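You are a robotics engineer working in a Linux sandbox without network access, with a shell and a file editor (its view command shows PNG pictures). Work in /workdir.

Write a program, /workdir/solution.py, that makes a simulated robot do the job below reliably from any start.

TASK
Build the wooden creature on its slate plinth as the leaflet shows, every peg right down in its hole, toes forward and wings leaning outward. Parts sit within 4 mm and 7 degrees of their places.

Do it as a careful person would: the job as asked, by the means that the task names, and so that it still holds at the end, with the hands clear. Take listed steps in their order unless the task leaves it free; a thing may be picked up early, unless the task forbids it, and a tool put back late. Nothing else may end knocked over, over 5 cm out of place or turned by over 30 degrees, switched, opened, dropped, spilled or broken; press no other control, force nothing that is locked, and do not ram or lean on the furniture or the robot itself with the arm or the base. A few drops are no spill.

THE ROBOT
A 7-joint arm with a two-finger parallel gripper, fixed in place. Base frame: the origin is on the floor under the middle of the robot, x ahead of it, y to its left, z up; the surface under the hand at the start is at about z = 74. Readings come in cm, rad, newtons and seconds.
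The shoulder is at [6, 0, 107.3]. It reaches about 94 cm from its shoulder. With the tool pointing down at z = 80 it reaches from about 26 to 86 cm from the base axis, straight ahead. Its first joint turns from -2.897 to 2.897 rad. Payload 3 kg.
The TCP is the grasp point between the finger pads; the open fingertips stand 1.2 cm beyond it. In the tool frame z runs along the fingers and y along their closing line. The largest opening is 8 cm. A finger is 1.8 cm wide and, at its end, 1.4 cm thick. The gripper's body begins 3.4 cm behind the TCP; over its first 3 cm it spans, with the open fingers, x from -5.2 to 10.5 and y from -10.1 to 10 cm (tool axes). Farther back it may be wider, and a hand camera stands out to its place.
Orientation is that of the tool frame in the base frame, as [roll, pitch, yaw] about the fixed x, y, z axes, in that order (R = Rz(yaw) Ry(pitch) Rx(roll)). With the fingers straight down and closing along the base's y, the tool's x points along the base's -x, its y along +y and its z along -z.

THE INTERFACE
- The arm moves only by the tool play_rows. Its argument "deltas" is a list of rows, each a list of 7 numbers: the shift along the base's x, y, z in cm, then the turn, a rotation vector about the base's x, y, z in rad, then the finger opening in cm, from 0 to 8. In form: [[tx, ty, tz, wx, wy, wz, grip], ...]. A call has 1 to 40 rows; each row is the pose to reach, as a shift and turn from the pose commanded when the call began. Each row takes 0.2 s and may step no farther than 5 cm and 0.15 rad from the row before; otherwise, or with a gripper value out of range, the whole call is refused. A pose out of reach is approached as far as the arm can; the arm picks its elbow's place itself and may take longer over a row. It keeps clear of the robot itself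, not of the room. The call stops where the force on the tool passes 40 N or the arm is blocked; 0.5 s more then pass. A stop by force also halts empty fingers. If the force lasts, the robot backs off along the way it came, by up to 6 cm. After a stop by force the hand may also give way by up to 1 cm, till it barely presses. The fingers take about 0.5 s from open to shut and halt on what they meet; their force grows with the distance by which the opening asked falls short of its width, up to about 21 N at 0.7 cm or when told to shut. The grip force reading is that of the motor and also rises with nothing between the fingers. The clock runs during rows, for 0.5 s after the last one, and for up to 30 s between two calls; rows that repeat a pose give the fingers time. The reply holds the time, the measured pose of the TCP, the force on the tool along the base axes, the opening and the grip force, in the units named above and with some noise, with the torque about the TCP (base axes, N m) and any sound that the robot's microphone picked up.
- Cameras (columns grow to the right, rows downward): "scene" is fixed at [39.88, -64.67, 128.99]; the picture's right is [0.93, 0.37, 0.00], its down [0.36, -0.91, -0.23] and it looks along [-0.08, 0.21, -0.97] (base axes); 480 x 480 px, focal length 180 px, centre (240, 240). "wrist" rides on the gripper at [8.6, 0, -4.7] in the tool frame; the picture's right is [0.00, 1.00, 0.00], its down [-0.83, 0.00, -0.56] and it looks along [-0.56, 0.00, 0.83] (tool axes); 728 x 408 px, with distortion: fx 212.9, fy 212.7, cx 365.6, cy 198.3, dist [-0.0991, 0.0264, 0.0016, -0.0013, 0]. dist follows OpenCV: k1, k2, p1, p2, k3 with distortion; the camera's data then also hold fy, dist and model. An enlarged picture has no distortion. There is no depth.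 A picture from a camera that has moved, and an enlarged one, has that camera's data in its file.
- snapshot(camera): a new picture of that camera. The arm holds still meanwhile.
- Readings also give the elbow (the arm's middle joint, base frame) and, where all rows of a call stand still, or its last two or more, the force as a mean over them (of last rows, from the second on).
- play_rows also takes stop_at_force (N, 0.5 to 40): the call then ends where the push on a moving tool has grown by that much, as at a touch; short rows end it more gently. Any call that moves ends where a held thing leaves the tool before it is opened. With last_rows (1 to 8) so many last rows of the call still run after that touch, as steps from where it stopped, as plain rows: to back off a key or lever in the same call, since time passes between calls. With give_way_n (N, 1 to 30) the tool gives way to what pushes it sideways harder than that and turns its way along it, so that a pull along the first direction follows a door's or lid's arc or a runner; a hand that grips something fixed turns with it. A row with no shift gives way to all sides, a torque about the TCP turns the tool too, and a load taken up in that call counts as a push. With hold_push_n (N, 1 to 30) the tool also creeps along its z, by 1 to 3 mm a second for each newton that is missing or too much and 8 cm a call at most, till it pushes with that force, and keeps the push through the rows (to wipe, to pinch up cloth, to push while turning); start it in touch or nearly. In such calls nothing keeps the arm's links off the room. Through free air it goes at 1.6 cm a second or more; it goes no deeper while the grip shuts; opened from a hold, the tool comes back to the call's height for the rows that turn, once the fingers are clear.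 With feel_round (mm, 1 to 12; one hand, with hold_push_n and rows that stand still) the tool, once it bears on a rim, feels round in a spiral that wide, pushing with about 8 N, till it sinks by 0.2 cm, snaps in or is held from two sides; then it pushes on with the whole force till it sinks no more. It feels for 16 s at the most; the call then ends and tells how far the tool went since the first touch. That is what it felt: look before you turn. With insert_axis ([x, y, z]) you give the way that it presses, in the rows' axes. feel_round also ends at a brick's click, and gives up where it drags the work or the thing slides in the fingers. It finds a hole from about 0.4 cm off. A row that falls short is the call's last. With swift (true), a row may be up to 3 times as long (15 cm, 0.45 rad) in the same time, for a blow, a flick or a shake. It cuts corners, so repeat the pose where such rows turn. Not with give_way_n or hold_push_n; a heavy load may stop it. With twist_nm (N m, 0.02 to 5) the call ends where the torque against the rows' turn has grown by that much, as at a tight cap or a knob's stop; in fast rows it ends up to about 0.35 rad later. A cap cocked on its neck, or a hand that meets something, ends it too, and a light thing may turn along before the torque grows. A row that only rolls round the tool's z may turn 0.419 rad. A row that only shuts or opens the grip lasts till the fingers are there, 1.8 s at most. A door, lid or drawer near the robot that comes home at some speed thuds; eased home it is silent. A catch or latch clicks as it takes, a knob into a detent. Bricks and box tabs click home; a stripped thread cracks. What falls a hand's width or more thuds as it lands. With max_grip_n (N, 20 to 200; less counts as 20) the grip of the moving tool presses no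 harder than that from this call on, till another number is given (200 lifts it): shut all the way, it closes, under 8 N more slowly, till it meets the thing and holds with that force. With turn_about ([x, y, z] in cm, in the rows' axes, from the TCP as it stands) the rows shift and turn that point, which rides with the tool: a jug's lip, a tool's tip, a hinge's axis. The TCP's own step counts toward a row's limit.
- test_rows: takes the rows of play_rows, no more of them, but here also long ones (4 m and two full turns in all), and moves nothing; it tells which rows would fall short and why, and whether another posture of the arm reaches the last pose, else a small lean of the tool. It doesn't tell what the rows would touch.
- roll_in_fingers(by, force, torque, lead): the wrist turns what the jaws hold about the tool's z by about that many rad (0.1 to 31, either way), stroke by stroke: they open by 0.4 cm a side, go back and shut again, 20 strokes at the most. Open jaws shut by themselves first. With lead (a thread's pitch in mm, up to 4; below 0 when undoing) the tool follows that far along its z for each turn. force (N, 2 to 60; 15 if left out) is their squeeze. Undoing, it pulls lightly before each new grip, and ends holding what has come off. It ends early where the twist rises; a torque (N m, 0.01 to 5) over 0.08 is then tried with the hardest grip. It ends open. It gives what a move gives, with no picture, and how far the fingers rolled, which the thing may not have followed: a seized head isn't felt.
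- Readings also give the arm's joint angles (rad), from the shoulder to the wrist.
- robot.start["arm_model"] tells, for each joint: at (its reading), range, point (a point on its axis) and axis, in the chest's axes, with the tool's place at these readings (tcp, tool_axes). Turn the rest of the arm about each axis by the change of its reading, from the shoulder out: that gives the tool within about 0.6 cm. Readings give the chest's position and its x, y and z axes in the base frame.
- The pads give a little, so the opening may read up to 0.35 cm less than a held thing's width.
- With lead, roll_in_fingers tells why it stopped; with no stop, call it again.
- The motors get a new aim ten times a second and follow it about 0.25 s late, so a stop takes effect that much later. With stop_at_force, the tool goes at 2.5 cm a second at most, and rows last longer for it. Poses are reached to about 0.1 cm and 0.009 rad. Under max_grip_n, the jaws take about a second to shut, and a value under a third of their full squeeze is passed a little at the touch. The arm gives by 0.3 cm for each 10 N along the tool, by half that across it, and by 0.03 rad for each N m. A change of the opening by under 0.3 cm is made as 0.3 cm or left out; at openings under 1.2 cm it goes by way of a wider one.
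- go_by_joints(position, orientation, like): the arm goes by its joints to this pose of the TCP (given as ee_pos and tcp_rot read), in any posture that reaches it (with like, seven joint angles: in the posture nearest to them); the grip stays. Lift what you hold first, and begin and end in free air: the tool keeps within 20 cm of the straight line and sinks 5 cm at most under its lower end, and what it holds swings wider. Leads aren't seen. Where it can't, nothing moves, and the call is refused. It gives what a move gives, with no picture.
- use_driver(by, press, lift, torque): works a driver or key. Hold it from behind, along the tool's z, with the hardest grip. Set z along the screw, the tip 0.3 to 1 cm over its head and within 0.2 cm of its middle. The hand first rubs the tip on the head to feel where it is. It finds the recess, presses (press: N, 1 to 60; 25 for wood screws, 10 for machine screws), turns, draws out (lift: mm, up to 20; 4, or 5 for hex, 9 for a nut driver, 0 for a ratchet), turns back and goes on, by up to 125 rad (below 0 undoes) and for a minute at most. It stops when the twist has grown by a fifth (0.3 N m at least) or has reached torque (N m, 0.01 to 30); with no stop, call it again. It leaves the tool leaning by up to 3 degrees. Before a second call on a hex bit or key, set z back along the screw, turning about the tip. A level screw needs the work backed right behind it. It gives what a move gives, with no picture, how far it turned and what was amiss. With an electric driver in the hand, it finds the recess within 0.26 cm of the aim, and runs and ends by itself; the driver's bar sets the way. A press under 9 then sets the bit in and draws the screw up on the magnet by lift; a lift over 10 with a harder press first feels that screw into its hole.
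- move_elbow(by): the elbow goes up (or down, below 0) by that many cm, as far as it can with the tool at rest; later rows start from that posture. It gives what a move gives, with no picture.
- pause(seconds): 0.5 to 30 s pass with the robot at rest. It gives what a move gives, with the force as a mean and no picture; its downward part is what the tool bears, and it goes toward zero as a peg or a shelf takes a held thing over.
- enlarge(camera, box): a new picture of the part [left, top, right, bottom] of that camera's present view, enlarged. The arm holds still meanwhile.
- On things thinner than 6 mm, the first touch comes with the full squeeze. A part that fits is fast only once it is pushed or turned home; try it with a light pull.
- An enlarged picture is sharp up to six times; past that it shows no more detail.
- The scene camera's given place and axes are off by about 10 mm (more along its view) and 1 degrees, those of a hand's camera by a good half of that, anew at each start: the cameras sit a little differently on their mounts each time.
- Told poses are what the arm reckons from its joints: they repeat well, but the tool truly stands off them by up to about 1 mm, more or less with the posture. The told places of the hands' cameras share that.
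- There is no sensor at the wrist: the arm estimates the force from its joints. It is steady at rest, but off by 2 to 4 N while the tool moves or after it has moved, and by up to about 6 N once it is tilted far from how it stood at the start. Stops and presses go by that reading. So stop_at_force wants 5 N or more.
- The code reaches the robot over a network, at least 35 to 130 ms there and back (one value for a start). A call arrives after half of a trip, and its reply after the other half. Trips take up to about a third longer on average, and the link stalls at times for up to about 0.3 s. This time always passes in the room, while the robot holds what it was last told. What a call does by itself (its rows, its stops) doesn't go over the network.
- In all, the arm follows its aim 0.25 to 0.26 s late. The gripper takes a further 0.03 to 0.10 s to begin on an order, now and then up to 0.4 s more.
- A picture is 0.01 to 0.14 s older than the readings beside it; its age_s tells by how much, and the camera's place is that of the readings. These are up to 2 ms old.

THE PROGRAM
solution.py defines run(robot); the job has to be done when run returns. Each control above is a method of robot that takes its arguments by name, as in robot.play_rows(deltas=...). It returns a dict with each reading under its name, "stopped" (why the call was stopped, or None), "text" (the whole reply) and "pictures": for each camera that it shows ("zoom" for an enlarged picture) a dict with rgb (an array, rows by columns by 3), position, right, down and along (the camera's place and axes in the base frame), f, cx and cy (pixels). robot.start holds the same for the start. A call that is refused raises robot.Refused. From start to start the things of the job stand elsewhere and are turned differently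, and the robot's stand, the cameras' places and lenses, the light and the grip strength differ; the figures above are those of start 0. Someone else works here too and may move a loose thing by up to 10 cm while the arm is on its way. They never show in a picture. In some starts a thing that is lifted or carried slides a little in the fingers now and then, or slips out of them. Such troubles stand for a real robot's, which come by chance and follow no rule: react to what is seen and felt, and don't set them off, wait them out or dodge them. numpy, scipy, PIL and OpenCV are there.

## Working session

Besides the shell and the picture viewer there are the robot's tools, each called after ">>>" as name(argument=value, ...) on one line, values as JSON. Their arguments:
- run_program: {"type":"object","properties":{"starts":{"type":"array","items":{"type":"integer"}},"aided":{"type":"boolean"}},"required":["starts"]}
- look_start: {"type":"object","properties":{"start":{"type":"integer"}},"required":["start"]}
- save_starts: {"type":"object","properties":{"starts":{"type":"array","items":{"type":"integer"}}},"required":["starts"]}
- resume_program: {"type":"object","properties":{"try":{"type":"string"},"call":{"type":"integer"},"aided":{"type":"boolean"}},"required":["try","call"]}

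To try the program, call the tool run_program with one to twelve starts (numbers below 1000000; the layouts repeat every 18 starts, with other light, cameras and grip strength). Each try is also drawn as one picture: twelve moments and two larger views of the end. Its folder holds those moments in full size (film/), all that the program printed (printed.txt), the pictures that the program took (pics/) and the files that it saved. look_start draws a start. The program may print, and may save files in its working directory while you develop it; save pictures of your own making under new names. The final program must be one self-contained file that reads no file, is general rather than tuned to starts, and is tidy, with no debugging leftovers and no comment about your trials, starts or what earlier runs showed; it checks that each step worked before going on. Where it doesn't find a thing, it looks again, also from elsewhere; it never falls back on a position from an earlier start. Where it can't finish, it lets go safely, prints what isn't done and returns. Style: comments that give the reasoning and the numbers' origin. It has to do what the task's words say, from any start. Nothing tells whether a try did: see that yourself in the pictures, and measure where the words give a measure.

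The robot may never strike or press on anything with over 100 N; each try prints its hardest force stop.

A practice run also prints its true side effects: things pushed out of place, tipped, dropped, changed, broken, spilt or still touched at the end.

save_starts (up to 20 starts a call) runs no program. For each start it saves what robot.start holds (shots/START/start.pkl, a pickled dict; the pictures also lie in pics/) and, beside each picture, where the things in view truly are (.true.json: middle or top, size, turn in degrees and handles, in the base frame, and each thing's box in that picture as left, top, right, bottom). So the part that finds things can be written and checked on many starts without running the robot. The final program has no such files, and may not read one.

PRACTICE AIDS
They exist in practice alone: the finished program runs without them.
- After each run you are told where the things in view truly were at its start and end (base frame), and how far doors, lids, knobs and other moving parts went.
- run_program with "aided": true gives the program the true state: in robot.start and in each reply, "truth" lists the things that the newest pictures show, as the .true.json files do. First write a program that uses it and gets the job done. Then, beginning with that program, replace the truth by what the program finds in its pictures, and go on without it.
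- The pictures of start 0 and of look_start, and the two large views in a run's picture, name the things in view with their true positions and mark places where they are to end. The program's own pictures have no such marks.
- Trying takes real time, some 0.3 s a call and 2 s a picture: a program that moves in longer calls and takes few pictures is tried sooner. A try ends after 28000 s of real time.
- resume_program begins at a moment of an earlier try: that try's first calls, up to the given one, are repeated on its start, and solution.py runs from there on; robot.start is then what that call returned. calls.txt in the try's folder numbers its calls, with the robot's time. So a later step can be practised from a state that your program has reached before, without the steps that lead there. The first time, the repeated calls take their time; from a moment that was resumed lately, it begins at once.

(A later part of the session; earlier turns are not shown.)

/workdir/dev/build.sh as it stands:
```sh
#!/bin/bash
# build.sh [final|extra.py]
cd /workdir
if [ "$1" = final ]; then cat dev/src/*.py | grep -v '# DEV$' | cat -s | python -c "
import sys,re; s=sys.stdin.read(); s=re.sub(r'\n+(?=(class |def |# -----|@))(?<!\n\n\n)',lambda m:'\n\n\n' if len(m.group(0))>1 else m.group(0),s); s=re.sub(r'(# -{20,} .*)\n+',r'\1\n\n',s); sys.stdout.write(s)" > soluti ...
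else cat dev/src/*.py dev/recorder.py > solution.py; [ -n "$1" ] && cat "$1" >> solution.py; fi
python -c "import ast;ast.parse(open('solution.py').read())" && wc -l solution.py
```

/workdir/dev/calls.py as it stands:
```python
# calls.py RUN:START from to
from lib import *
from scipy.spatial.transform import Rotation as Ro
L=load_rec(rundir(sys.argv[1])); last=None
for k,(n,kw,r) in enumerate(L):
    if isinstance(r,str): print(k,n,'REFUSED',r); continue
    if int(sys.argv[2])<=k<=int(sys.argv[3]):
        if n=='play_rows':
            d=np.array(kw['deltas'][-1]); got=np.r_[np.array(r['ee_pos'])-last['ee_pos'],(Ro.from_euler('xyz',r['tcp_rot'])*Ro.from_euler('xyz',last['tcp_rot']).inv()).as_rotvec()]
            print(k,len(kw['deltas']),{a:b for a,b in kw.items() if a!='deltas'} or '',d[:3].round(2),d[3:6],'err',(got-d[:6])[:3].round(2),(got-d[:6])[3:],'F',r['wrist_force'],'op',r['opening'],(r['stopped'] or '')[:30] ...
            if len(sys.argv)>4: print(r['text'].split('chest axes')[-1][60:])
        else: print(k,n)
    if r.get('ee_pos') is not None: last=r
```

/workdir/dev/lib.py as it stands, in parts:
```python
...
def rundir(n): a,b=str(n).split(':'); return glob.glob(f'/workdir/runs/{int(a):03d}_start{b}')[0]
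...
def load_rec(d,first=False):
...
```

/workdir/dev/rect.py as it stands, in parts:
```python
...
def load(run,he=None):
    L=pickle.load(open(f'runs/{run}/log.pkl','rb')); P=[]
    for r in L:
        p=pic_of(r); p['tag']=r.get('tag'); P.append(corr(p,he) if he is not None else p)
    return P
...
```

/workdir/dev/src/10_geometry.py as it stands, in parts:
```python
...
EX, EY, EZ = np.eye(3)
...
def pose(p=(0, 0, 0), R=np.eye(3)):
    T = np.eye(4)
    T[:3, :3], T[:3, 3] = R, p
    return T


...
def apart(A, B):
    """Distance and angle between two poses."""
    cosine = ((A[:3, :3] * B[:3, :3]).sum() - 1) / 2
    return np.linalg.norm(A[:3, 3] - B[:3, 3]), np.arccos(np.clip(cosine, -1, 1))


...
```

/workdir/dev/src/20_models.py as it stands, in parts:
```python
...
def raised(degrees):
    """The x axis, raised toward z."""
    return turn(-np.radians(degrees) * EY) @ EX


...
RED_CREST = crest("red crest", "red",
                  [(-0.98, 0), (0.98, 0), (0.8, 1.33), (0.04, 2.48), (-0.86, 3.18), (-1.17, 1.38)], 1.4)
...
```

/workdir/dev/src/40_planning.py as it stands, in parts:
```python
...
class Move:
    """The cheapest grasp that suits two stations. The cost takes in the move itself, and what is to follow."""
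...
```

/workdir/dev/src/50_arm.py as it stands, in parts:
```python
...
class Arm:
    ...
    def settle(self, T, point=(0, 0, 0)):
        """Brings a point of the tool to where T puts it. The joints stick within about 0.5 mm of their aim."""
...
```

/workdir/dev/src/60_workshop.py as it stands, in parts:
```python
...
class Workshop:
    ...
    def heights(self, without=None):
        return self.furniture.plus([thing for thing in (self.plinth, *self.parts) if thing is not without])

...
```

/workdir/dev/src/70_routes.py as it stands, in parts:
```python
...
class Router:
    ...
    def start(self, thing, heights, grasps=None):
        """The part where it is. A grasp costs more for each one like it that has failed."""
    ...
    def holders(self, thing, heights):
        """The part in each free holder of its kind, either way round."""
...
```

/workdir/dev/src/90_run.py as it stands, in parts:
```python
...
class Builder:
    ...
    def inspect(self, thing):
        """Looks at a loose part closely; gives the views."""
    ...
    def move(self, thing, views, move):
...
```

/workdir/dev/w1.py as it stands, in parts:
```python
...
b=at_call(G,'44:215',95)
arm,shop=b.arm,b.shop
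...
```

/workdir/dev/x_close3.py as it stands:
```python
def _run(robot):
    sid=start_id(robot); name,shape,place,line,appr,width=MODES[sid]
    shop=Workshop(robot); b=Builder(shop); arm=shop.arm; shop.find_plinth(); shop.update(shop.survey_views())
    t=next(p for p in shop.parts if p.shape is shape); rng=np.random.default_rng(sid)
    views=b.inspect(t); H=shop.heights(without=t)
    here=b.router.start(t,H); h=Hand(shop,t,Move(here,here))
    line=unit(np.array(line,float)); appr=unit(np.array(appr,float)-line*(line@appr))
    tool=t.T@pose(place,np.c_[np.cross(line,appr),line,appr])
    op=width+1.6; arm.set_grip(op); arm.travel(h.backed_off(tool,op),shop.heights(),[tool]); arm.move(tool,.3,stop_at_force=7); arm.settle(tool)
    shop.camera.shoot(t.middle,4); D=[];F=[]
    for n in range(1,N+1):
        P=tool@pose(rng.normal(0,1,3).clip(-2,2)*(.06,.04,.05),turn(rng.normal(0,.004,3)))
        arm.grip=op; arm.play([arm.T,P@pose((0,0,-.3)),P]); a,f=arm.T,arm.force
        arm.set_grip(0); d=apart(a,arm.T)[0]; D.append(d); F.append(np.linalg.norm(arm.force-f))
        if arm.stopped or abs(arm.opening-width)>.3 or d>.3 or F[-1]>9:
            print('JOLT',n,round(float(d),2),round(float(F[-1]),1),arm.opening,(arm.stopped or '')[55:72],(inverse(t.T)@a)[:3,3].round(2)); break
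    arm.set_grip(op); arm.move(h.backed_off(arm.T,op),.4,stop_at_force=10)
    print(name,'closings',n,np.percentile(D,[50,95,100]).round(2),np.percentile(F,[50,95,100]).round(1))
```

>>> run_program(starts=[3,4,5,6,7,13])

```text
start 3: the program ran to its end; ended at 110 s after 98 calls; force stops 1, the hardest at 40 N; side effects: none; picture: runs/047_start3/film.png
truly, at the start (base frame, cm): slim front leg middle [67.7, -4.1, 75.3], turned 49.0 degrees; slim front leg middle [70.9, 30.9, 75.3], turned 29.0 degrees; big hind leg middle [74.8, 9.9, 78.0], turned -25.0 degrees; big hind leg middle [80.1, -15.8, 78.0], turned -43.0 degrees; creature body middle [56.0, -13.6, 77.1], turned -90.0 degrees; creature neck middle [70.7, 23.5, 75.8], turned -2.0 degrees; plumed tail middle [75.0, -8.8, 79.7], turned -90.0 degrees; red crest middle [65.0, -25.1, 77.1], turned -90.0 degrees; orange crest middle [56.0, -25.6, 76.6], turned -90.0 degrees; left wing middle [76.0, -2.6, 74.9], turned -138.0 degrees; right wing middle [64.1, 34.8, 75.7], turned 0.0 degrees; yellow ruff middle [56.0, 32.5, 75.9], turned -90.0 degrees; creature head middle [44.1, 33.5, 75.7], turned -77.0 degrees; cream horn middle [60.8, 27.7, 75.3], turned -61.0 degrees; cream horn middle [74.0, 47.3, 74.7], turned -58.0 degrees; slate plinth middle [58.5, 7.0, 75.9], turned -90.0 degrees
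truly, at the end (base frame, cm): slim front leg middle [67.8, -4.2, 75.3], turned 49.0 degrees; slim front leg middle [70.8, 30.7, 75.3], turned 29.0 degrees; big hind leg middle [74.8, 9.7, 78.0], turned -25.0 degrees; big hind leg middle [82.4, -20.9, 75.1], turned 169.0 degrees; creature body middle [56.5, -13.7, 77.1], turned -89.0 degrees; creature neck middle [70.6, 23.3, 75.8], turned -2.0 degrees; plumed tail middle [75.2, -8.9, 79.7], turned -90.0 degrees; red crest middle [65.2, -25.1, 77.1], turned -89.0 degrees; orange crest middle [56.2, -25.6, 76.6], turned -90.0 degrees; left wing middle [75.9, -2.8, 74.9], turned -139.0 degrees; right wing middle [64.1, 34.7, 75.7], turned 0.0 degrees; yellow ruff middle [56.0, 32.4, 75.9], turned -90.0 degrees; creature head middle [44.1, 33.5, 75.7], turned -77.0 degrees; folded red t-shirt middle [61.0, -46.1, 75.0], turned -91.0 degrees; folded red t-shirt middle [60.0, -46.5, 77.1], turned -89.0 degrees; model parts board middle [66.1, 7.0, 75.2], turned -90.0 degrees
JOLT 13 0.26 4.1 0.7 t at 40 N (the re [-0.19  0.01  1.53]
deep closings 13 [0.06 0.23 0.26] [1.3 4.  4.1]
wall 102 cpu 11 MB 249

start 4: the program ran to its end; ended at 111 s after 93 calls; force stops 0; side effects: none; picture: runs/047_start4/film.png
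truly, at the start (base frame, cm): slim front leg middle [70.9, -1.2, 75.3], turned -178.0 degrees; slim front leg middle [76.7, 10.9, 75.3], turned 24.0 degrees; big hind leg middle [80.7, -22.6, 78.0], turned 83.0 degrees; big hind leg middle [78.1, -0.8, 78.0], turned 79.0 degrees; creature body middle [56.0, -28.5, 77.1], turned -90.0 degrees; creature neck middle [67.4, 26.4, 75.8], turned 68.0 degrees; plumed tail middle [75.0, -23.8, 79.7], turned -90.0 degrees; red crest middle [65.0, -40.1, 77.1], turned -90.0 degrees; orange crest middle [56.0, -40.6, 76.6], turned -90.0 degrees; left wing middle [82.4, -31.6, 74.7], turned 179.0 degrees; right wing middle [80.6, 21.9, 75.1], turned -4.0 degrees; yellow ruff middle [56.0, 17.5, 75.9], turned -90.0 degrees; creature head middle [55.0, 9.5, 76.3], turned -169.0 degrees; cream horn middle [51.7, 24.8, 75.3], turned -55.0 degrees; cream horn middle [71.6, 15.9, 75.3], turned -176.0 degrees; slate plinth middle [58.5, -8.0, 75.9], turned -90.0 degrees
truly, at the end (base frame, cm): slim front leg middle [73.0, 0.8, 75.3], turned -173.0 degrees; big hind leg middle [80.6, -18.1, 75.3], turned 95.0 degrees; creature body middle [60.7, -27.5, 77.1], turned -87.0 degrees; plumed tail middle [75.4, -24.2, 79.7], turned -91.0 degrees; red crest middle [65.1, -40.2, 77.1], turned -91.0 degrees; orange crest middle [56.1, -40.5, 76.6], turned -92.0 degrees; left wing middle [84.3, -30.2, 74.3], turned 152.0 degrees; folded red t-shirt middle [61.0, -61.1, 75.0], turned -91.0 degrees; folded red t-shirt middle [60.0, -61.5, 77.1], turned -89.0 degrees; model parts board middle [66.7, -8.2, 75.2], turned -91.0 degrees; blue postcard pack middle [96.2, -51.0, 75.1], turned -93.0 degrees; slate plinth middle [61.1, -6.8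, 75.9], turned -84.0 degrees; cream postcard pack middle [95.7, -65.0, 75.1], turned -86.0 degrees
JOLT 8 0.39 6.1 0.7  [-0.11  0.    1.65]
deep closings 8 [0.05 0.31 0.39] [1.7 5.4 6.1]
wall 98 cpu 11 MB 249

start 5: the program ran to its end; ended at 112 s after 93 calls; force stops 0; side effects: none; picture: runs/047_start5/film.png
truly, at the start (base frame, cm): slim front leg middle [79.6, 17.9, 75.3], turned 69.0 degrees; slim front leg middle [70.2, 26.8, 75.3], turned 64.0 degrees; big hind leg middle [79.1, -4.7, 78.0], turned 104.0 degrees; big hind leg middle [73.1, 3.0, 78.0], turned 67.0 degrees; creature body middle [56.0, -18.5, 77.1], turned -90.0 degrees; creature neck middle [61.9, 33.4, 75.8], turned -143.0 degrees; plumed tail middle [75.0, -13.8, 79.7], turned -90.0 degrees; red crest middle [65.0, -30.1, 77.1], turned -90.0 degrees; orange crest middle [56.0, -30.5, 76.6], turned -90.0 degrees; left wing middle [81.7, -25.0, 74.6], turned -142.0 degrees; right wing middle [78.9, 26.1, 74.8], turned -94.0 degrees; yellow ruff middle [56.0, 27.5, 75.9], turned -90.0 degrees; creature head middle [47.6, 3.7, 75.9], turned 27.0 degrees; cream horn middle [51.1, 22.9, 75.3], turned -43.0 degrees; cream horn middle [63.9, 19.4, 75.3], turned -99.0 degrees; folded red t-shirt middle [60.0, -51.4, 77.1], turned -89.0 degrees
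truly, at the end (base frame, cm): slim front leg middle [79.6, 17.9, 75.3], turned 69.0 degrees; slim front leg middle [70.2, 26.7, 75.3], turned 64.0 degrees; big hind leg middle [79.4, -4.7, 78.0], turned 105.0 degrees; big hind leg middle [73.3, 3.0, 78.0], turned 67.0 degrees; creature body middle [56.2, -18.6, 77.1], turned -90.0 degrees; creature neck middle [61.9, 33.3, 75.8], turned -143.0 degrees; plumed tail middle [75.4, -13.8, 79.7], turned -89.0 degrees; red crest middle [65.5, -30.1, 77.1], turned -90.0 degrees; orange crest middle [56.5, -30.6, 76.6], turned -90.0 degrees; left wing middle [82.3, -24.9, 74.6], turned -147.0 degrees; right wing middle [79.0, 26.1, 74.8], turned -94.0 degrees; yellow ruff middle [56.1, 27.5, 75.9], turned -90.0 degrees; creature head middle [47.7, 3.6, 75.7], turned 27.0 degrees; cream horn middle [51.2, 22.8, 75.3], turned -42.0 degrees; cream horn middle [64.0, 19.4, 75.3], turned -100.0 degrees; folded red t-shirt middle [61.0, -51.0, 75.0], turned -91.0 degrees
JOLT 10 0.73 11.1 0.64  [-0.34 -0.04  2.47]
high closings 10 [0.03 0.45 0.73] [ 1.3  7.5 11.1]
wall 101 cpu 13 MB 250

start 6: the program ran to its end; ended at 185 s after 153 calls; force stops 1, the hardest at 40 N; side effects: none; picture: runs/047_start6/film.png
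truly, at the start (base frame, cm): slim front leg middle [78.4, -1.2, 75.3], turned 56.0 degrees; slim front leg middle [65.3, 18.7, 75.3], turned 91.0 degrees; big hind leg middle [67.9, -14.2, 78.0], turned -177.0 degrees; big hind leg middle [72.4, -27.0, 78.0], turned -39.0 degrees; creature body middle [56.0, -18.5, 77.1], turned -90.0 degrees; creature neck middle [71.7, 22.9, 75.8], turned -146.0 degrees; plumed tail middle [75.0, -13.8, 79.7], turned -90.0 degrees; red crest middle [65.0, -30.1, 77.1], turned -90.0 degrees; orange crest middle [56.0, -30.6, 76.6], turned -90.0 degrees; left wing middle [82.1, -24.9, 74.6], turned -103.0 degrees; right wing middle [77.8, 39.3, 75.1], turned -172.0 degrees; yellow ruff middle [56.0, 27.5, 75.9], turned -90.0 degrees; creature head middle [58.2, 18.9, 76.3], turned 34.0 degrees; cream horn middle [55.8, 41.5, 74.7], turned -176.0 degrees; cream horn middle [69.1, 35.3, 75.3], turned -114.0 degrees; slate plinth middle [58.5, 2.0, 75.9], turned -90.0 degrees
truly, at the end (base frame, cm): slim front leg middle [78.3, -1.4, 75.3], turned 56.0 degrees; slim front leg middle [65.2, 18.6, 75.3], turned 91.0 degrees; big hind leg middle [67.7, -14.3, 78.0], turned -177.0 degrees; big hind leg middle [72.2, -27.2, 78.0], turned -39.0 degrees; creature body middle [55.9, -18.6, 77.1], turned -90.0 degrees; creature neck middle [71.6, 22.8, 75.8], turned -147.0 degrees; plumed tail middle [74.9, -14.0, 79.7], turned -90.0 degrees; red crest middle [64.8, -30.2, 77.1], turned -89.0 degrees; orange crest middle [55.8, -30.6, 76.6], turned -90.0 degrees; left wing middle [82.0, -25.0, 74.6], turned -103.0 degrees; right wing middle [77.8, 39.3, 75.2], turned -172.0 degrees; yellow ruff middle [55.9, 27.4, 75.9], turned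 -90.0 degrees; creature head middle [58.1, 18.8, 76.3], turned 34.0 degrees; folded red t-shirt middle [61.0, -51.1, 75.0], turned -91.0 degrees; folded red t-shirt middle [60.0, -51.5, 77.1], turned -89.0 degrees; model parts board middle [65.9, 1.9, 75.2], turned -90.0 degrees
JOLT 42 0.13 3.8 0.93 t at 40 N (the re [-0.38  0.17  2.39]
high closings 42 [0.04 0.13 0.21] [1.3 2.9 3.8]
wall 199 cpu 13 MB 249

start 7: the program ran to its end; ended at 166 s after 132 calls; force stops 0; side effects: none; picture: runs/047_start7/film.png
truly, at the start (base frame, cm): slim front leg middle [75.9, -10.3, 75.3], turned -74.0 degrees; slim front leg middle [70.7, 27.4, 75.3], turned 85.0 degrees; big hind leg middle [68.8, -25.7, 78.0], turned 88.0 degrees; big hind leg middle [70.7, -2.7, 78.0], turned -100.0 degrees; creature body middle [56.0, -28.5, 77.1], turned -90.0 degrees; creature neck middle [79.0, 10.4, 75.8], turned 5.0 degrees; plumed tail middle [75.0, -23.8, 79.7], turned -90.0 degrees; red crest middle [65.0, -40.1, 77.1], turned -90.0 degrees; orange crest middle [56.0, -40.5, 76.6], turned -90.0 degrees; left wing middle [69.9, -32.4, 74.9], turned 9.0 degrees; right wing middle [68.4, 12.5, 74.9], turned -126.0 degrees; yellow ruff middle [56.0, 17.5, 75.9], turned -90.0 degrees; creature head middle [45.6, 22.1, 75.7], turned 9.0 degrees; cream horn middle [45.7, 29.9, 74.7], turned 96.0 degrees; cream horn middle [64.0, 31.3, 74.7], turned 89.0 degrees
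truly, at the end (base frame, cm): slim front leg middle [75.9, -10.3, 75.3], turned -74.0 degrees; slim front leg middle [70.7, 27.4, 75.3], turned 85.0 degrees; big hind leg middle [68.8, -25.7, 78.0], turned 88.0 degrees; big hind leg middle [70.7, -2.7, 78.0], turned -100.0 degrees; creature body middle [56.0, -28.5, 77.1], turned -90.0 degrees; creature neck middle [79.0, 10.4, 75.8], turned 5.0 degrees; plumed tail middle [75.0, -23.8, 79.7], turned -90.0 degrees; red crest middle [65.0, -40.1, 77.1], turned -90.0 degrees; orange crest middle [56.0, -40.5, 76.6], turned -90.0 degrees; left wing middle [69.9, -32.4, 74.9], turned 9.0 degrees; right wing middle [68.4, 12.5, 74.9], turned -126.0 degrees; creature head middle [45.6, 22.1, 75.7], turned 9.0 degrees; folded red t-shirt middle [61.0, -61.1, 75.0], turned -91.0 degrees; folded red t-shirt middle [60.0, -61.5, 77.1], turned -89.0 degrees; blue postcard pack middle [96.2, -51.0, 75.1], turned -93.0 degrees; model parts board middle [66.0, -8.0, 75.2], turned -90.0 degrees
JOLT 27 0.34 5.2 1.89  [-0.54 -0.02  1.64]
edge closings 27 [0.06 0.25 0.34] [1.1 4.6 5.2]
wall 150 cpu 11 MB 249

start 13: the program ran to its end; ended at 267 s after 212 calls; force stops 0; side effects: none; picture: runs/047_start13/film.png
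truly, at the start (base frame, cm): slim front leg middle [68.7, 8.6, 75.3], turned -111.0 degrees; slim front leg middle [67.0, 21.8, 75.3], turned -28.0 degrees; big hind leg middle [67.1, -6.6, 78.0], turned 63.0 degrees; big hind leg middle [73.3, -2.8, 78.0], turned -144.0 degrees; creature body middle [56.0, -18.6, 77.1], turned -90.0 degrees; creature neck middle [79.7, 18.1, 75.8], turned -135.0 degrees; plumed tail middle [75.0, -13.8, 79.7], turned -90.0 degrees; red crest middle [65.0, -30.1, 77.1], turned -90.0 degrees; left wing middle [71.3, -24.5, 75.7], turned -170.0 degrees; right wing middle [78.9, 27.9, 75.1], turned -80.0 degrees; yellow ruff middle [56.0, 27.5, 75.9], turned -90.0 degrees; creature head middle [47.6, 34.3, 75.7], turned -176.0 degrees; cream horn middle [56.1, 39.7, 75.3], turned 91.0 degrees; slate plinth middle [58.5, 2.0, 75.9], turned -90.0 degrees
truly, at the end (base frame, cm): slim front leg middle [68.7, 8.6, 75.3], turned -111.0 degrees; slim front leg middle [67.0, 21.8, 75.3], turned -28.0 degrees; big hind leg middle [67.2, -6.5, 78.0], turned 63.0 degrees; big hind leg middle [73.3, -2.8, 78.0], turned -144.0 degrees; creature body middle [56.1, -18.5, 77.1], turned -90.0 degrees; creature neck middle [79.7, 18.1, 75.8], turned -135.0 degrees; plumed tail middle [75.1, -13.9, 79.7], turned -90.0 degrees; red crest middle [65.1, -30.1, 77.1], turned -90.0 degrees; orange crest middle [56.1, -30.6, 76.6], turned -90.0 degrees; left wing middle [71.3, -24.5, 75.7], turned -171.0 degrees; right wing middle [78.9, 27.9, 75.1], turned -80.0 degrees; yellow ruff middle [56.0, 27.5, 75.9], turned -90.0 degrees; creature head middle [47.5, 34.3, 75.7], turned -176.0 degrees; cream horn middle [78.1, 38.2, 75.3], turned -58.0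 degrees; folded red t-shirt middle [61.0, -51.1, 75.0], turned -91.0 degrees; folded red t-shirt middle [60.0, -51.5, 77.1], turned -89.0 degrees
JOLT 68 0.3 8.3 1.9  [-0.45  0.03  1.71]
edge closings 68 [0.05 0.24 0.3 ] [2.1 4.7 8.3]
wall 286 cpu 12 MB 249
```

```bash
cd /workdir/dev
python - <<'EOF'
s=open('x_close3.py').read()
s=s.replace("P@pose((0,0,-.3)),P]); a,f","P@pose((0,0,-.3)),P]); arm.settle(P) if apart(arm.T,P)[0]>.1 else 0; a,f").replace("d>.3 or F[-1]>9","d>.4 or F[-1]>10")
s+='''    if n<N: return
    for k in range(CYC):
        views=b.inspect(t); H=shop.heights(without=t); here=b.router.start(t,H); here.costs+=99*(here.grasps.dev_pinches!=1)
        there=min(b.router.holders(t,H),key=lambda s:apart(s.T,t.T)[1]); b.move(t,views,Move(here,there))
    print('cycles done')
'''
open('x_close3.py','w').write(s)
EOF
cat > x_m.py <<'EOF'
N=100; CYC=4
_C=('edge',RED_CREST,(-.2,0,1.83),raised(6),-EZ,1.93)
MODES={k:_C for k in range(18)}
EOF
cat x_ids.py x_close3.py x_m.py > /tmp/x.py; ./build.sh /tmp/x.py
```

```text
2782 solution.py
```

>>> run_program(starts=[3,4,5,6,0,17])

```text
start 3: the program ran to its end; ended at 440 s after 398 calls; force stops 0; side effects: none; picture: runs/048_start3/film.png
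truly, at the start (base frame, cm): slim front leg middle [67.7, -4.1, 75.3], turned 49.0 degrees; slim front leg middle [70.9, 30.9, 75.3], turned 29.0 degrees; big hind leg middle [74.8, 9.9, 78.0], turned -25.0 degrees; big hind leg middle [80.1, -15.8, 78.0], turned -43.0 degrees; creature body middle [56.0, -13.6, 77.1], turned -90.0 degrees; creature neck middle [70.7, 23.5, 75.8], turned -2.0 degrees; plumed tail middle [75.0, -8.8, 79.7], turned -90.0 degrees; red crest middle [65.0, -25.1, 77.1], turned -90.0 degrees; orange crest middle [56.0, -25.6, 76.6], turned -90.0 degrees; left wing middle [76.0, -2.6, 74.9], turned -138.0 degrees; right wing middle [64.1, 34.8, 75.7], turned 0.0 degrees; yellow ruff middle [56.0, 32.5, 75.9], turned -90.0 degrees; creature head middle [44.1, 33.5, 75.7], turned -77.0 degrees; cream horn middle [60.8, 27.7, 75.3], turned -61.0 degrees; cream horn middle [74.0, 47.3, 74.7], turned -58.0 degrees; slate plinth middle [58.5, 7.0, 75.9], turned -90.0 degrees
truly, at the end (base frame, cm): slim front leg middle [67.7, -4.0, 75.3], turned 49.0 degrees; slim front leg middle [70.9, 30.9, 75.3], turned 30.0 degrees; big hind leg middle [74.9, 10.0, 78.0], turned -24.0 degrees; big hind leg middle [80.2, -15.7, 78.0], turned -42.0 degrees; creature body middle [56.0, -13.4, 77.1], turned -90.0 degrees; creature neck middle [70.7, 23.6, 75.8], turned -2.0 degrees; plumed tail middle [75.0, -8.8, 79.7], turned -90.0 degrees; red crest middle [65.0, -25.0, 77.1], turned -90.0 degrees; orange crest middle [56.0, -25.5, 76.6], turned -90.0 degrees; left wing middle [76.0, -2.5, 74.9], turned -138.0 degrees; right wing middle [64.1, 34.9, 75.7], turned 0.0 degrees; yellow ruff middle [56.0, 32.5, 75.9], turned -90.0 degrees; creature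 head middle [44.1, 33.5, 75.7], turned -77.0 degrees; cream horn middle [74.0, 47.3, 74.7], turned -58.0 degrees; folded red t-shirt middle [61.0, -46.1, 75.0], turned -91.0 degrees; folded red t-shirt middle [60.0, -46.5, 77.1], turned -89.0 degrees
edge closings 100 [0.03 0.12 0.15] [0.8 2.9 3.1]
Traceback (most recent call last):
  File "solution.py", line 2778, in _run
    there=min(b.router.holders(t,H),key=lambda s:apart(s.T,t.T)[1]); b.move(t,views,Move(here,there))
                                                                     ~~~~~~^^^^^^^^^^^^^^^^^^^^^^^^^^
  File "solution.py", line 2505, in move
    self.hand.take(views)
    ~~~~~~~~~~~~~~^^^^^^^
  File "solution.py", line 2752, in _logged_take
    try: return _take(self, views)
                ~~~~~^^^^^^^^^^^^^
  File "solution.py", line 2299, in take
    raise Trouble(f"the {self.shape.name} did not come up freely")
<run_path>.Trouble: the red crest did not come up freely
wall 442 cpu 16 MB 297

start 4: the program ran to its end; ended at 414 s after 345 calls; force stops 0; side effects: none; picture: runs/048_start4/film.png
truly, at the start (base frame, cm): slim front leg middle [70.9, -1.2, 75.3], turned -178.0 degrees; slim front leg middle [76.7, 10.9, 75.3], turned 24.0 degrees; big hind leg middle [80.7, -22.6, 78.0], turned 83.0 degrees; big hind leg middle [78.1, -0.8, 78.0], turned 79.0 degrees; creature body middle [56.0, -28.5, 77.1], turned -90.0 degrees; creature neck middle [67.4, 26.4, 75.8], turned 68.0 degrees; plumed tail middle [75.0, -23.8, 79.7], turned -90.0 degrees; red crest middle [65.0, -40.1, 77.1], turned -90.0 degrees; orange crest middle [56.0, -40.6, 76.6], turned -90.0 degrees; left wing middle [82.4, -31.6, 74.7], turned 179.0 degrees; right wing middle [80.6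, 21.9, 75.1], turned -4.0 degrees; yellow ruff middle [56.0, 17.5, 75.9], turned -90.0 degrees; creature head middle [55.0, 9.5, 76.3], turned -169.0 degrees; cream horn middle [51.7, 24.8, 75.3], turned -55.0 degrees; cream horn middle [71.6, 15.9, 75.3], turned -176.0 degrees; slate plinth middle [58.5, -8.0, 75.9], turned -90.0 degrees
truly, at the end (base frame, cm): slim front leg middle [70.9, -1.0, 75.3], turned -178.0 degrees; slim front leg middle [76.7, 11.1, 75.3], turned 24.0 degrees; big hind leg middle [80.7, -22.3, 78.0], turned 84.0 degrees; big hind leg middle [78.1, -0.5, 78.0], turned 79.0 degrees; creature body middle [56.0, -28.2, 77.1], turned -90.0 degrees; creature neck middle [67.5, 26.4, 75.8], turned 71.0 degrees; plumed tail middle [75.0, -23.9, 79.7], turned -90.0 degrees; red crest middle [65.0, -40.1, 77.1], turned -90.0 degrees; orange crest middle [56.0, -40.6, 76.6], turned -90.0 degrees; left wing middle [82.5, -31.5, 74.7], turned 178.0 degrees; right wing middle [80.6, 22.0, 75.1], turned -4.0 degrees; creature head middle [55.0, 9.7, 76.3], turned -169.0 degrees; cream horn middle [71.6, 16.1, 75.3], turned -176.0 degrees; folded red t-shirt middle [61.0, -61.1, 75.0], turned -91.0 degrees; folded red t-shirt middle [60.0, -61.5, 77.1], turned -89.0 degrees; model parts board middle [66.0, -8.0, 75.2], turned -90.0 degrees
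edge closings 100 [0.04 0.09 0.14] [1.2 3.4 3.8]
Traceback (most recent call last):
  File "solution.py", line 2778, in _run
    there=min(b.router.holders(t,H),key=lambda s:apart(s.T,t.T)[1]); b.move(t,views,Move(here,there))
                                                                     ~~~~~~^^^^^^^^^^^^^^^^^^^^^^^^^^
  File "solution.py", line 2505, in move
    self.hand.take(views)
    ~~~~~~~~~~~~~~^^^^^^^
  File "solution.py", line 2752, in _logged_take
    try: return _take(self, views)
                ~~~~~^^^^^^^^^^^^^
  File "solution.py", line 2299, in take
    raise Trouble(f"the {self.shape.name} did not come up freely")
<run_path>.Trouble: the red crest did not come up freely
wall 412 cpu 12 MB 275

start 5: the program ran to its end; ended at 466 s after 416 calls; force stops 0; side effects: none; picture: runs/048_start5/film.png
truly, at the start (base frame, cm): slim front leg middle [79.6, 17.9, 75.3], turned 69.0 degrees; slim front leg middle [70.2, 26.8, 75.3], turned 64.0 degrees; big hind leg middle [79.1, -4.7, 78.0], turned 104.0 degrees; big hind leg middle [73.1, 3.0, 78.0], turned 67.0 degrees; creature body middle [56.0, -18.5, 77.1], turned -90.0 degrees; creature neck middle [61.9, 33.4, 75.8], turned -143.0 degrees; plumed tail middle [75.0, -13.8, 79.7], turned -90.0 degrees; red crest middle [65.0, -30.1, 77.1], turned -90.0 degrees; orange crest middle [56.0, -30.5, 76.6], turned -90.0 degrees; left wing middle [81.7, -25.0, 74.6], turned -142.0 degrees; right wing middle [78.9, 26.1, 74.8], turned -94.0 degrees; yellow ruff middle [56.0, 27.5, 75.9], turned -90.0 degrees; creature head middle [47.6, 3.7, 75.9], turned 27.0 degrees; cream horn middle [51.1, 22.9, 75.3], turned -43.0 degrees; cream horn middle [63.9, 19.4,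 75.3], turned -99.0 degrees; folded red t-shirt middle [60.0, -51.4, 77.1], turned -89.0 degrees
truly, at the end (base frame, cm): slim front leg middle [79.6, 17.9, 75.3], turned 69.0 degrees; slim front leg middle [70.2, 26.8, 75.3], turned 64.0 degrees; big hind leg middle [79.0, -4.7, 78.0], turned 104.0 degrees; big hind leg middle [73.1, 3.0, 78.0], turned 67.0 degrees; creature body middle [56.0, -18.5, 77.1], turned -90.0 degrees; creature neck middle [61.9, 33.4, 75.8], turned -143.0 degrees; plumed tail middle [74.9, -13.9, 79.7], turned -90.0 degrees; red crest middle [64.9, -30.1, 77.1], turned -90.0 degrees; orange crest middle [55.9, -30.5, 76.6], turned -90.0 degrees; left wing middle [81.7, -25.0, 74.6], turned -143.0 degrees; right wing middle [79.0, 26.1, 74.8], turned -94.0 degrees; yellow ruff middle [56.0, 27.5, 75.9], turned -90.0 degrees; creature head middle [47.5, 3.7, 75.9], turned 27.0 degrees; cream horn middle [51.1, 22.9, 75.3], turned -43.0 degrees; cream horn middle [63.9, 19.4, 75.3], turned -99.0 degrees; folded red t-shirt middle [61.0, -51.0, 75.0], turned -91.0 degrees
edge closings 100 [0.04 0.13 0.17] [1.  3.5 4.8]
Traceback (most recent call last):
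  File "solution.py", line 2778, in _run
    there=min(b.router.holders(t,H),key=lambda s:apart(s.T,t.T)[1]); b.move(t,views,Move(here,there))
                                                                     ~~~~~~^^^^^^^^^^^^^^^^^^^^^^^^^^
  File "solution.py", line 2505, in move
    self.hand.take(views)
    ~~~~~~~~~~~~~~^^^^^^^
  File "solution.py", line 2752, in _logged_take
    try: return _take(self, views)
                ~~~~~^^^^^^^^^^^^^
  File "solution.py", line 2299, in take
    raise Trouble(f"the {self.shape.name} did not come up freely")
<run_path>.Trouble: the red crest did not come up freely
wall 456 cpu 15 MB 295

start 6: the program ran to its end; ended at 410 s after 367 calls; force stops 0; side effects: none; picture: runs/048_start6/film.png
truly, at the start (base frame, cm): slim front leg middle [78.4, -1.2, 75.3], turned 56.0 degrees; slim front leg middle [65.3, 18.7, 75.3], turned 91.0 degrees; big hind leg middle [67.9, -14.2, 78.0], turned -177.0 degrees; big hind leg middle [72.4, -27.0, 78.0], turned -39.0 degrees; creature body middle [56.0, -18.5, 77.1], turned -90.0 degrees; creature neck middle [71.7, 22.9, 75.8], turned -146.0 degrees; plumed tail middle [75.0, -13.8, 79.7], turned -90.0 degrees; red crest middle [65.0, -30.1, 77.1], turned -90.0 degrees; orange crest middle [56.0, -30.6, 76.6], turned -90.0 degrees; left wing middle [82.1, -24.9, 74.6], turned -103.0 degrees; right wing middle [77.8, 39.3, 75.1], turned -172.0 degrees; yellow ruff middle [56.0, 27.5, 75.9], turned -90.0 degrees; creature head middle [58.2, 18.9, 76.3], turned 34.0 degrees; cream horn middle [55.8, 41.5, 74.7], turned -176.0 degrees; cream horn middle [69.1, 35.3, 75.3], turned -114.0 degrees; slate plinth middle [58.5, 2.0, 75.9], turned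 -90.0 degrees
truly, at the end (base frame, cm): slim front leg middle [78.1, -1.2, 75.3], turned 56.0 degrees; slim front leg middle [65.1, 18.7, 75.3], turned 91.0 degrees; big hind leg middle [66.2, -14.4, 77.2], turned 180.0 degrees; big hind leg middle [72.1, -27.0, 78.0], turned -39.0 degrees; creature body middle [55.8, -18.5, 77.1], turned -90.0 degrees; creature neck middle [71.6, 22.9, 75.8], turned -147.0 degrees; plumed tail middle [74.7, -13.9, 79.7], turned -90.0 degrees; red crest middle [64.6, -30.1, 77.1], turned -90.0 degrees; orange crest middle [55.6, -30.5, 76.6], turned -90.0 degrees; right wing middle [77.8, 39.3, 75.2], turned -172.0 degrees; yellow ruff middle [55.9, 27.6, 75.9], turned -90.0 degrees; creature head middle [58.1, 19.0, 76.3], turned 34.0 degrees; cream horn middle [69.1, 35.3, 75.3], turned -114.0 degrees; folded red t-shirt middle [61.0, -51.1, 75.0], turned -91.0 degrees; folded red t-shirt middle [60.0, -51.5, 77.1], turned -89.0 degrees; model parts board middle [65.8, 2.0, 75.2], turned -90.0 degrees
edge closings 100 [0.05 0.15 0.23] [1.8 3.4 4.1]
Traceback (most recent call last):
  File "solution.py", line 2778, in _run
    there=min(b.router.holders(t,H),key=lambda s:apart(s.T,t.T)[1]); b.move(t,views,Move(here,there))
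                                                                     ~~~~~~^^^^^^^^^^^^^^^^^^^^^^^^^^
  File "solution.py", line 2505, in move
    self.hand.take(views)
    ~~~~~~~~~~~~~~^^^^^^^
  File "solution.py", line 2752, in _logged_take
    try: return _take(self, views)
                ~~~~~^^^^^^^^^^^^^
  File "solution.py", line 2299, in take
    raise Trouble(f"the {self.shape.name} did not come up freely")
<run_path>.Trouble: the red crest did not come up freely
wall 438 cpu 13 MB 275

start 0: the program ran to its end; ended at 454 s after 385 calls; force stops 0; side effects: none; picture: runs/048_start0/film.png
truly, at the start (base frame, cm): slim front leg middle [61.7, -46.9, 75.3], turned 62.0 degrees; slim front leg middle [72.5, -28.6, 75.3], turned -36.0 degrees; big hind leg middle [44.8, -51.7, 78.0], turned -11.0 degrees; big hind leg middle [53.5, -51.5, 78.0], turned -81.0 degrees; creature body middle [26.5, -52.7, 77.1], turned -135.0 degrees; creature neck middle [73.5, -20.5, 75.8], turned 63.0 degrees; plumed tail middle [43.2, -62.8, 79.7], turned -135.0 degrees; red crest middle [24.7, -67.2, 77.1], turned -135.0 degrees; orange crest middle [18.0, -61.2, 76.6], turned -135.0 degrees; left wing middle [28.5, -69.9, 74.9], turned 63.0 degrees; right wing middle [82.0, -24.4, 75.1], turned 143.0 degrees; yellow ruff middle [59.0, -20.2, 75.9], turned -135.0 degrees; creature head middle [35.6, -12.4, 75.7], turned -110.0 degrees; cream horn middle [41.0, -25.5, 74.7], turned -20.0 degrees; cream horn middle [64.1, -33.2, 75.3], turned -168.0 degrees; slate plinth middle [42.8, -40.0, 75.9], turned -135.0 degrees
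truly, at the end (base frame, cm): slim front leg middle [61.8, -46.8, 75.3], turned 62.0 degrees; slim front leg middle [72.5, -28.6, 75.3], turned -36.0 degrees; big hind leg middle [44.9, -51.7, 78.0], turned -11.0 degrees; big hind leg middle [53.5, -51.5, 78.0], turned -81.0 degrees; creature body middle [26.5, -52.7, 77.1], turned -135.0 degrees; creature neck middle [73.5, -20.4, 75.8], turned 63.0 degrees; plumed tail middle [43.3, -62.8, 79.7], turned -135.0 degrees; red crest middle [24.7, -67.2, 77.1], turned -135.0 degrees; orange crest middle [18.0, -61.2, 76.6], turned -135.0 degrees; left wing middle [28.6, -69.8, 74.9], turned 63.0 degrees; right wing middle [82.0, -24.4, 75.0], turned 143.0 degrees; yellow ruff middle [59.1, -20.1, 75.9], turned -135.0 degrees; creature head middle [35.6, -12.4, 75.7], turned -110.0 degrees; cream horn middle [41.0, -25.5, 74.7], turned -20.0 degrees; cream horn middle [64.2, -33.1, 75.3], turned -168.0 degrees; folded red t-shirt middle [7.0, -79.2, 75.0], turned -136.0 degrees
edge closings 100 [0.04 0.11 0.15] [1.3 3.1 3.7]
Traceback (most recent call last):
  File "solution.py", line 2778, in _run
    there=min(b.router.holders(t,H),key=lambda s:apart(s.T,t.T)[1]); b.move(t,views,Move(here,there))
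                                                                     ~~~~~~^^^^^^^^^^^^^^^^^^^^^^^^^^
  File "solution.py", line 2505, in move
    self.hand.take(views)
    ~~~~~~~~~~~~~~^^^^^^^
  File "solution.py", line 2752, in _logged_take
    try: return _take(self, views)
                ~~~~~^^^^^^^^^^^^^
  File "solution.py", line 2299, in take
    raise Trouble(f"the {self.shape.name} did not come up freely")
<run_path>.Trouble: the red crest did not come up freely
wall 463 cpu 15 MB 296

start 17: the program ran to its end; ended at 95 s after 87 calls; force stops 0; side effects: none; picture: runs/048_start17/film.png
truly, at the start (base frame, cm): slim front leg middle [75.1, 0.4, 75.3], turned 85.0 degrees; slim front leg middle [70.3, 36.1, 75.3], turned -86.0 degrees; big hind leg middle [69.3, -2.9, 78.0], turned 49.0 degrees; big hind leg middle [71.5, 10.2, 78.0], turned -10.0 degrees; creature body middle [56.0, -13.5, 77.1], turned -90.0 degrees; creature neck middle [70.4, 40.9, 75.8], turned -69.0 degrees; plumed tail middle [75.0, -8.8, 79.7], turned -90.0 degrees; red crest middle [65.0, -25.1, 77.1], turned -90.0 degrees; orange crest middle [56.0, -25.5, 76.6], turned -90.0 degrees; left wing middle [72.6, -15.4, 74.9], turned -34.0 degrees; right wing middle [81.4, 44.9, 75.2], turned -61.0 degrees; yellow ruff middle [56.0, 32.5, 75.9], turned -90.0 degrees; creature head middle [38.7, 32.5, 75.7], turned -122.0 degrees; cream horn middle [49.3, 21.3, 74.7], turned -78.0 degrees; slate plinth middle [58.5, 7.0, 75.9], turned -90.0 degrees; model parts board middle [66.0, 7.0, 75.2], turned -90.0 degrees
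truly, at the end (base frame, cm): slim front leg middle [75.6, 0.8, 75.3], turned 86.0 degrees; slim front leg middle [70.3, 36.7, 75.3], turned -84.0 degrees; big hind leg middle [66.9, 1.2, 75.3], turned 5.0 degrees; big hind leg middle [75.6, 10.2, 76.4], turned -5.0 degrees; creature body middle [56.6, -13.5, 77.1], turned -89.0 degrees; creature neck middle [70.2, 41.5, 75.8], turned -67.0 degrees; plumed tail middle [76.0, -8.8, 79.7], turned -89.0 degrees; red crest middle [60.9, -28.5, 74.9], turned 87.0 degrees; orange crest middle [57.2, -25.7, 76.6], turned -89.0 degrees; left wing middle [73.0, -15.3, 74.9], turned -34.0 degrees; right wing middle [81.1, 45.8, 75.1], turned -63.0 degrees; yellow ruff middle [56.1, 32.6, 75.9], turned -89.0 degrees; creature head middle [38.7, 32.5, 75.7], turned -122.0 degrees; cream horn middle [78.0, 30.6, 75.3], turned 87.0 degrees; folded red t-shirt middle [61.0, -46.0, 75.0], turned -91.0 degrees; folded red t-shirt middle [60.0, -46.4, 77.1], turned -89.0 degrees
JOLT 7 0.07 1.9 0.0  [-0.26 -0.    1.93]
edge closings 7 [0.04 0.07 0.07] [1.8 3.  3.4]
wall 93 cpu 11 MB 250
```

```bash
cd /workdir/dev; for s in 3 4 5 0; do tail -7 ../runs/048_start$s/log.txt | cut -c1-160; n=$(tail -1 ../runs/048_start$s/log.txt | sed 's/\[\([0-9]*\)\].*/\1/'); OMP_NUM_THREADS=1 python calls.py 48:$s $((n-5)) $((n-1)) | cut -c1-200; done; OMP_NUM_THREADS=1 python calls.py 45:218 676 681 | cut -c1-200;  OMP_NUM_THREADS=1 python calls.py 40:109 958 963 | cut -c1-200
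```

```text
    ~~~~~~~~~~~~~~^^^^^^^
  File "solution.py", line 2752, in _logged_take
    try: return _take(self, views)
                ~~~~~^^^^^^^^^^^^^
  File "solution.py", line 2299, in take
    raise Trouble(f"the {self.shape.name} did not come up freely")
<run_path>.Trouble: the red crest did not come up freely
    ~~~~~~~~~~~~~~^^^^^^^
  File "solution.py", line 2752, in _logged_take
    try: return _take(self, views)
                ~~~~~^^^^^^^^^^^^^
  File "solution.py", line 2299, in take
    raise Trouble(f"the {self.shape.name} did not come up freely")
<run_path>.Trouble: the red crest did not come up freely
    ~~~~~~~~~~~~~~^^^^^^^
  File "solution.py", line 2752, in _logged_take
    try: return _take(self, views)
                ~~~~~^^^^^^^^^^^^^
  File "solution.py", line 2299, in take
    raise Trouble(f"the {self.shape.name} did not come up freely")
<run_path>.Trouble: the red crest did not come up freely
    ~~~~~~~~~~~~~~^^^^^^^
  File "solution.py", line 2752, in _logged_take
    try: return _take(self, views)
                ~~~~~^^^^^^^^^^^^^
  File "solution.py", line 2299, in take
    raise Trouble(f"the {self.shape.name} did not come up freely")
<run_path>.Trouble: the red crest did not come up freely
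676 1  [ 0.01 -0.05 -0.  ] [0. 0. 0.] err [ 0.02 -0.05  0.01] [0. 0. 0.] F [2.7, 1.0, 0.0] op 2.12 
677 2  [0. 0. 0.] [0. 0. 0.] err [-0.04 -0.01 -0.02] [ 0.004 -0.008 -0.005] F [1.1, 1.0, 0.2] op 0.58 
678 9 {'stop_at_force': 12} [ 0.05 -0.    2.6 ] [0. 0. 0.] err [ 0.04  0.04 -2.11] [-0.001 -0.004 -0.   ] F [0.5, 1.5, 2.5] op 0.58 stopped in row 4: the force on
679 2 {'stop_at_force': 25} [-0.09 -0.04 -0.49] [0.001 0.004 0.   ] err [0.12 0.05 0.46] [-0.004  0.    -0.002] F [-0.8, 2.6, 9.9] op 0.58 
680 2  [0. 0. 0.] [0. 0. 0.] err [ 0.01  0.01 -0.08] [0. 0. 0.] F [1.3, 1.2, -1.2] op 2.38 
681 8 {'stop_at_force': 10} [ 0.87 -0.01  2.87] [0. 0. 0.] err [-0.16 -0.11 -0.7 ] [-0.003  0.008  0.008] F [0.3, 1.4, -1.3] op 2.38 
958 1  [-0.01  0.04 -0.  ] [0. 0. 0.] err [ 0.01 -0.04 -0.01] [-0.     0.001 -0.   ] F [-0.5, -0.6, -0.4] op 2.21 
959 2  [0. 0. 0.] [0. 0. 0.] err [-0.05  0.13  0.06] [ 0.004 -0.001 -0.007] F [-5.0, 0.2, 0.0] op 0.58 
960 9 {'stop_at_force': 12} [ 0.05 -0.01  2.6 ] [0. 0. 0.] err [ 0.01 -0.01 -2.59] [ 0.003  0.    -0.002] F [-0.4, -1.3, -1.4] op 0.58 stopped in row 4: the force on
961 1 {'stop_at_force': 25} [-0.06  0.02 -0.01] [-0.003 -0.     0.002] err [0.03 0.01 0.01] [-0.002 -0.004  0.002] F [1.2, -1.3, -1.4] op 0.58 
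962 2  [0. 0. 0.] [0. 0. 0.] err [-0.03 -0.08  0.  ] [0.004 0.009 0.007] F [-0.1, -1.6, -1.6] op 2.38 
963 8 {'stop_at_force': 10} [0.88 0.39 2.84] [0. 0. 0.] err [ 0.   -0.01 -0.01] [0. 0. 0.] F [0.5, -0.4, 0.3] op 2.38 bash: <run_path>.Trouble: the red crest did not come up freely: arithmetic syntax error: operand expected (error token is "<run_path>.Trouble: the red crest did not come up freely")
bash: <run_path>.Trouble: the red crest did not come up freely: arithmetic syntax error: operand expected (error token is "<run_path>.Trouble: the red crest did not come up freely")
bash: <run_path>.Trouble: the red crest did not come up freely: arithmetic syntax error: operand expected (error token is "<run_path>.Trouble: the red crest did not come up freely")
bash: <run_path>.Trouble: the red crest did not come up freely: arithmetic syntax error: operand expected (error token is "<run_path>.Trouble: the red crest did not come up freely")
```

```bash
cd /workdir/dev; for s in 3 4 5 0 6; do grep '^\[' ../runs/048_start$s/log.txt | tail -6 | grep -v elbow | cut -c1-160; n=$(grep '^\[' ../runs/048_start$s/log.txt | tail -1| sed 's/\[\([0-9]*\)\].*/\1/'); OMP_NUM_THREADS=1 python calls.py 48:$s $((n-4)) $((n-3)) | cut -c1-200; done; cat > j5.py <<'EOF'
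from top import *
for s in (3,4,5,0,6):
    d=rundir(f'48:{s}'); L=load_rec(d); call=pickle.load(open(d+'/grasps.pkl','rb'))[0][0]
    print(s,[L[k][2]['ft_torque'] for k in (call-2,call-1,call)], L[call][2]['stopped'][:200])
EOF
OMP_NUM_THREADS=1 python j5.py; ls ../runs/048_start3/pics | tail -8
```

```text
[384]   moved by ([-0.05, -0.06, -0.09], [0.013, 0.008, -0.074]) [ 65.05 -25.15  77.07]
[384] MOVE red crest 4.9 p1 w2.0 g1.9 t6/6 c0.2/0.2 holder
[388]   before grasp 0.92 ([0.0, -0.02, -0.0], [-0.003, 0.004, 0.009])
[394]   at grasp ([0.09, -0.01, -0.04], [0.008, 0.003, 0.002]) [-0.8 -0.9 -1.7]
[395]   shut 1.91 1.96 [ 0.2  0.8 -1. ]
[398]   opened 3.71 [ 0.  -1.1 -2.1]
394 2  [0. 0. 0.] [0. 0. 0.] err [0.02 0.04 0.01] [ 0.002 -0.    -0.   ] F [0.2, 0.8, -1.0] op 1.91 
395 9 {'stop_at_force': 12} [ 0.03 -0.01  2.6 ] [0. 0. 0.] err [-0.04  0.01 -1.88] [0.003 0.004 0.005] F [-3.3, 0.9, -4.4] op 1.91 stopped in row 6: the force on
[331]   moved by ([0.05, -0.02, 0.02], [0.003, -0.004, -0.005]) [ 65.07 -40.05  77.16]
[331] MOVE red crest 4.9 p1 w2.0 g1.9 t6/6 c0.2/0.2 holder
[335]   before grasp 0.94 ([0.01, -0.01, -0.01], [-0.005, -0.001, 0.001])
[341]   at grasp ([0.03, 0.1, 0.01], [-0.0, -0.006, -0.005]) [-2.  -3.2 -0.3]
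[342]   shut 1.87 1.96 [-1.2 -4.6  2.3]
[345]   opened 3.59 [-2.  -0.7  0.3]
341 2  [0. 0. 0.] [0. 0. 0.] err [-0.02 -0.14  0.11] [ 0.002 -0.002 -0.002] F [-1.2, -4.6, 2.3] op 1.87 
342 9 {'stop_at_force': 12} [-0.01 -0.02  2.6 ] [0. 0. 0.] err [-0.02  0.02 -2.6 ] [ 0.     0.003 -0.   ] F [-2.5, -4.7, 0.3] op 1.87 stopped in row 3: the force on
[402]   moved by ([-0.06, 0.01, -0.46], [-0.009, -0.009, -0.025]) [ 65.16 -29.97  77.15]
[402] MOVE red crest 4.9 p1 w2.0 g1.9 t6/6 c0.2/0.2 holder
[406]   before grasp 0.94 ([0.01, -0.02, -0.01], [-0.006, -0.002, 0.001])
[412]   at grasp ([-0.02, 0.04, 0.02], [0.001, -0.001, 0.003]) [1.5 1.9 1.3]
[413]   shut 1.89 1.96 [1.6 1.5 1.6]
[416]   opened 3.68 [1.3 1.8 1. ]
412 2  [0. 0. 0.] [0. 0. 0.] err [ 0.   -0.03  0.01] [-0.    -0.002  0.   ] F [1.6, 1.5, 1.6] op 1.89 
413 9 {'stop_at_force': 12} [-0.02 -0.02  2.6 ] [0. 0. 0.] err [-0.14 -0.03 -2.6 ] [ 0.003  0.004 -0.002] F [-1.8, 1.0, 0.9] op 1.89 stopped in row 4: the force on
[375]   moved by ([-0.03, 0.07, 0.02], [-0.008, 0.002, -0.002]) [ 24.79 -67.18  77.13]
[375] MOVE red crest 4.9 p1 w2.0 g1.9 t6/6 c0.2/0.2 holder
[379]   before grasp 0.93 ([0.0, -0.0, -0.0], [-0.006, -0.003, 0.002])
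[381]   at grasp ([0.0, 0.01, -0.03], [-0.001, -0.001, 0.002]) [-0.2 -0.9  3. ]
[382]   shut 1.92 1.96 [-0.3 -1.7  3.8]
[385]   opened 3.68 [0.3 1.1 1.9]
381 2  [0. 0. 0.] [0. 0. 0.] err [-0.03 -0.01  0.03] [0. 0. 0.] F [-0.3, -1.7, 3.8] op 1.92 
382 9 {'stop_at_force': 12} [-0.02 -0.01  2.6 ] [0. 0. 0.] err [-0.01  0.04 -2.44] [ 0.004 -0.001  0.   ] F [0.3, -1.3, 1.8] op 1.92 stopped in row 4: the force on
[353]   moved by ([0.03, 0.32, 0.06], [0.016, -0.006, -0.023]) [ 64.7  -30.07  77.24]
[353] MOVE red crest 4.9 p1 w2.0 g1.9 t6/6 c0.2/0.2 holder
[357]   before grasp 0.92 ([-0.0, -0.01, -0.01], [-0.006, -0.003, 0.0])
[363]   at grasp ([-0.04, 0.03, -0.03], [0.001, -0.002, 0.0]) [-0.6 -0.4  1.2]
[364]   shut 1.92 1.96 [-1.  -1.9  1. ]
[367]   opened 3.6 [ 0.3 -0.9 -0.3]
363 2  [0. 0. 0.] [0. 0. 0.] err [ 0.   -0.04  0.02] [ 0.     0.    -0.009] F [-1.0, -1.9, 1.0] op 1.92 
364 9 {'stop_at_force': 12} [-0.01 -0.02  2.6 ] [0. 0. 0.] err [-0.13  0.   -2.5 ] [0.004 0.004 0.   ] F [-1.6, -0.7, -0.5] op 1.89 stopped in row 4: the force on
418_zoom.json
418_zoom.png
421_zoom.json
421_zoom.png
425_zoom.json
425_zoom.png
429_zoom.json
429_zoom.pngTraceback (most recent call last):
  File "/workdir/dev/j5.py", line 4, in <module>
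    print(s,[L[k][2]['ft_torque'] for k in (call-2,call-1,call)], L[call][2]['stopped'][:200])
                                                                  ~~~~~~~~~~~~~~~~~~~~~^^^^^^
TypeError: 'NoneType' object is not subscriptable
```

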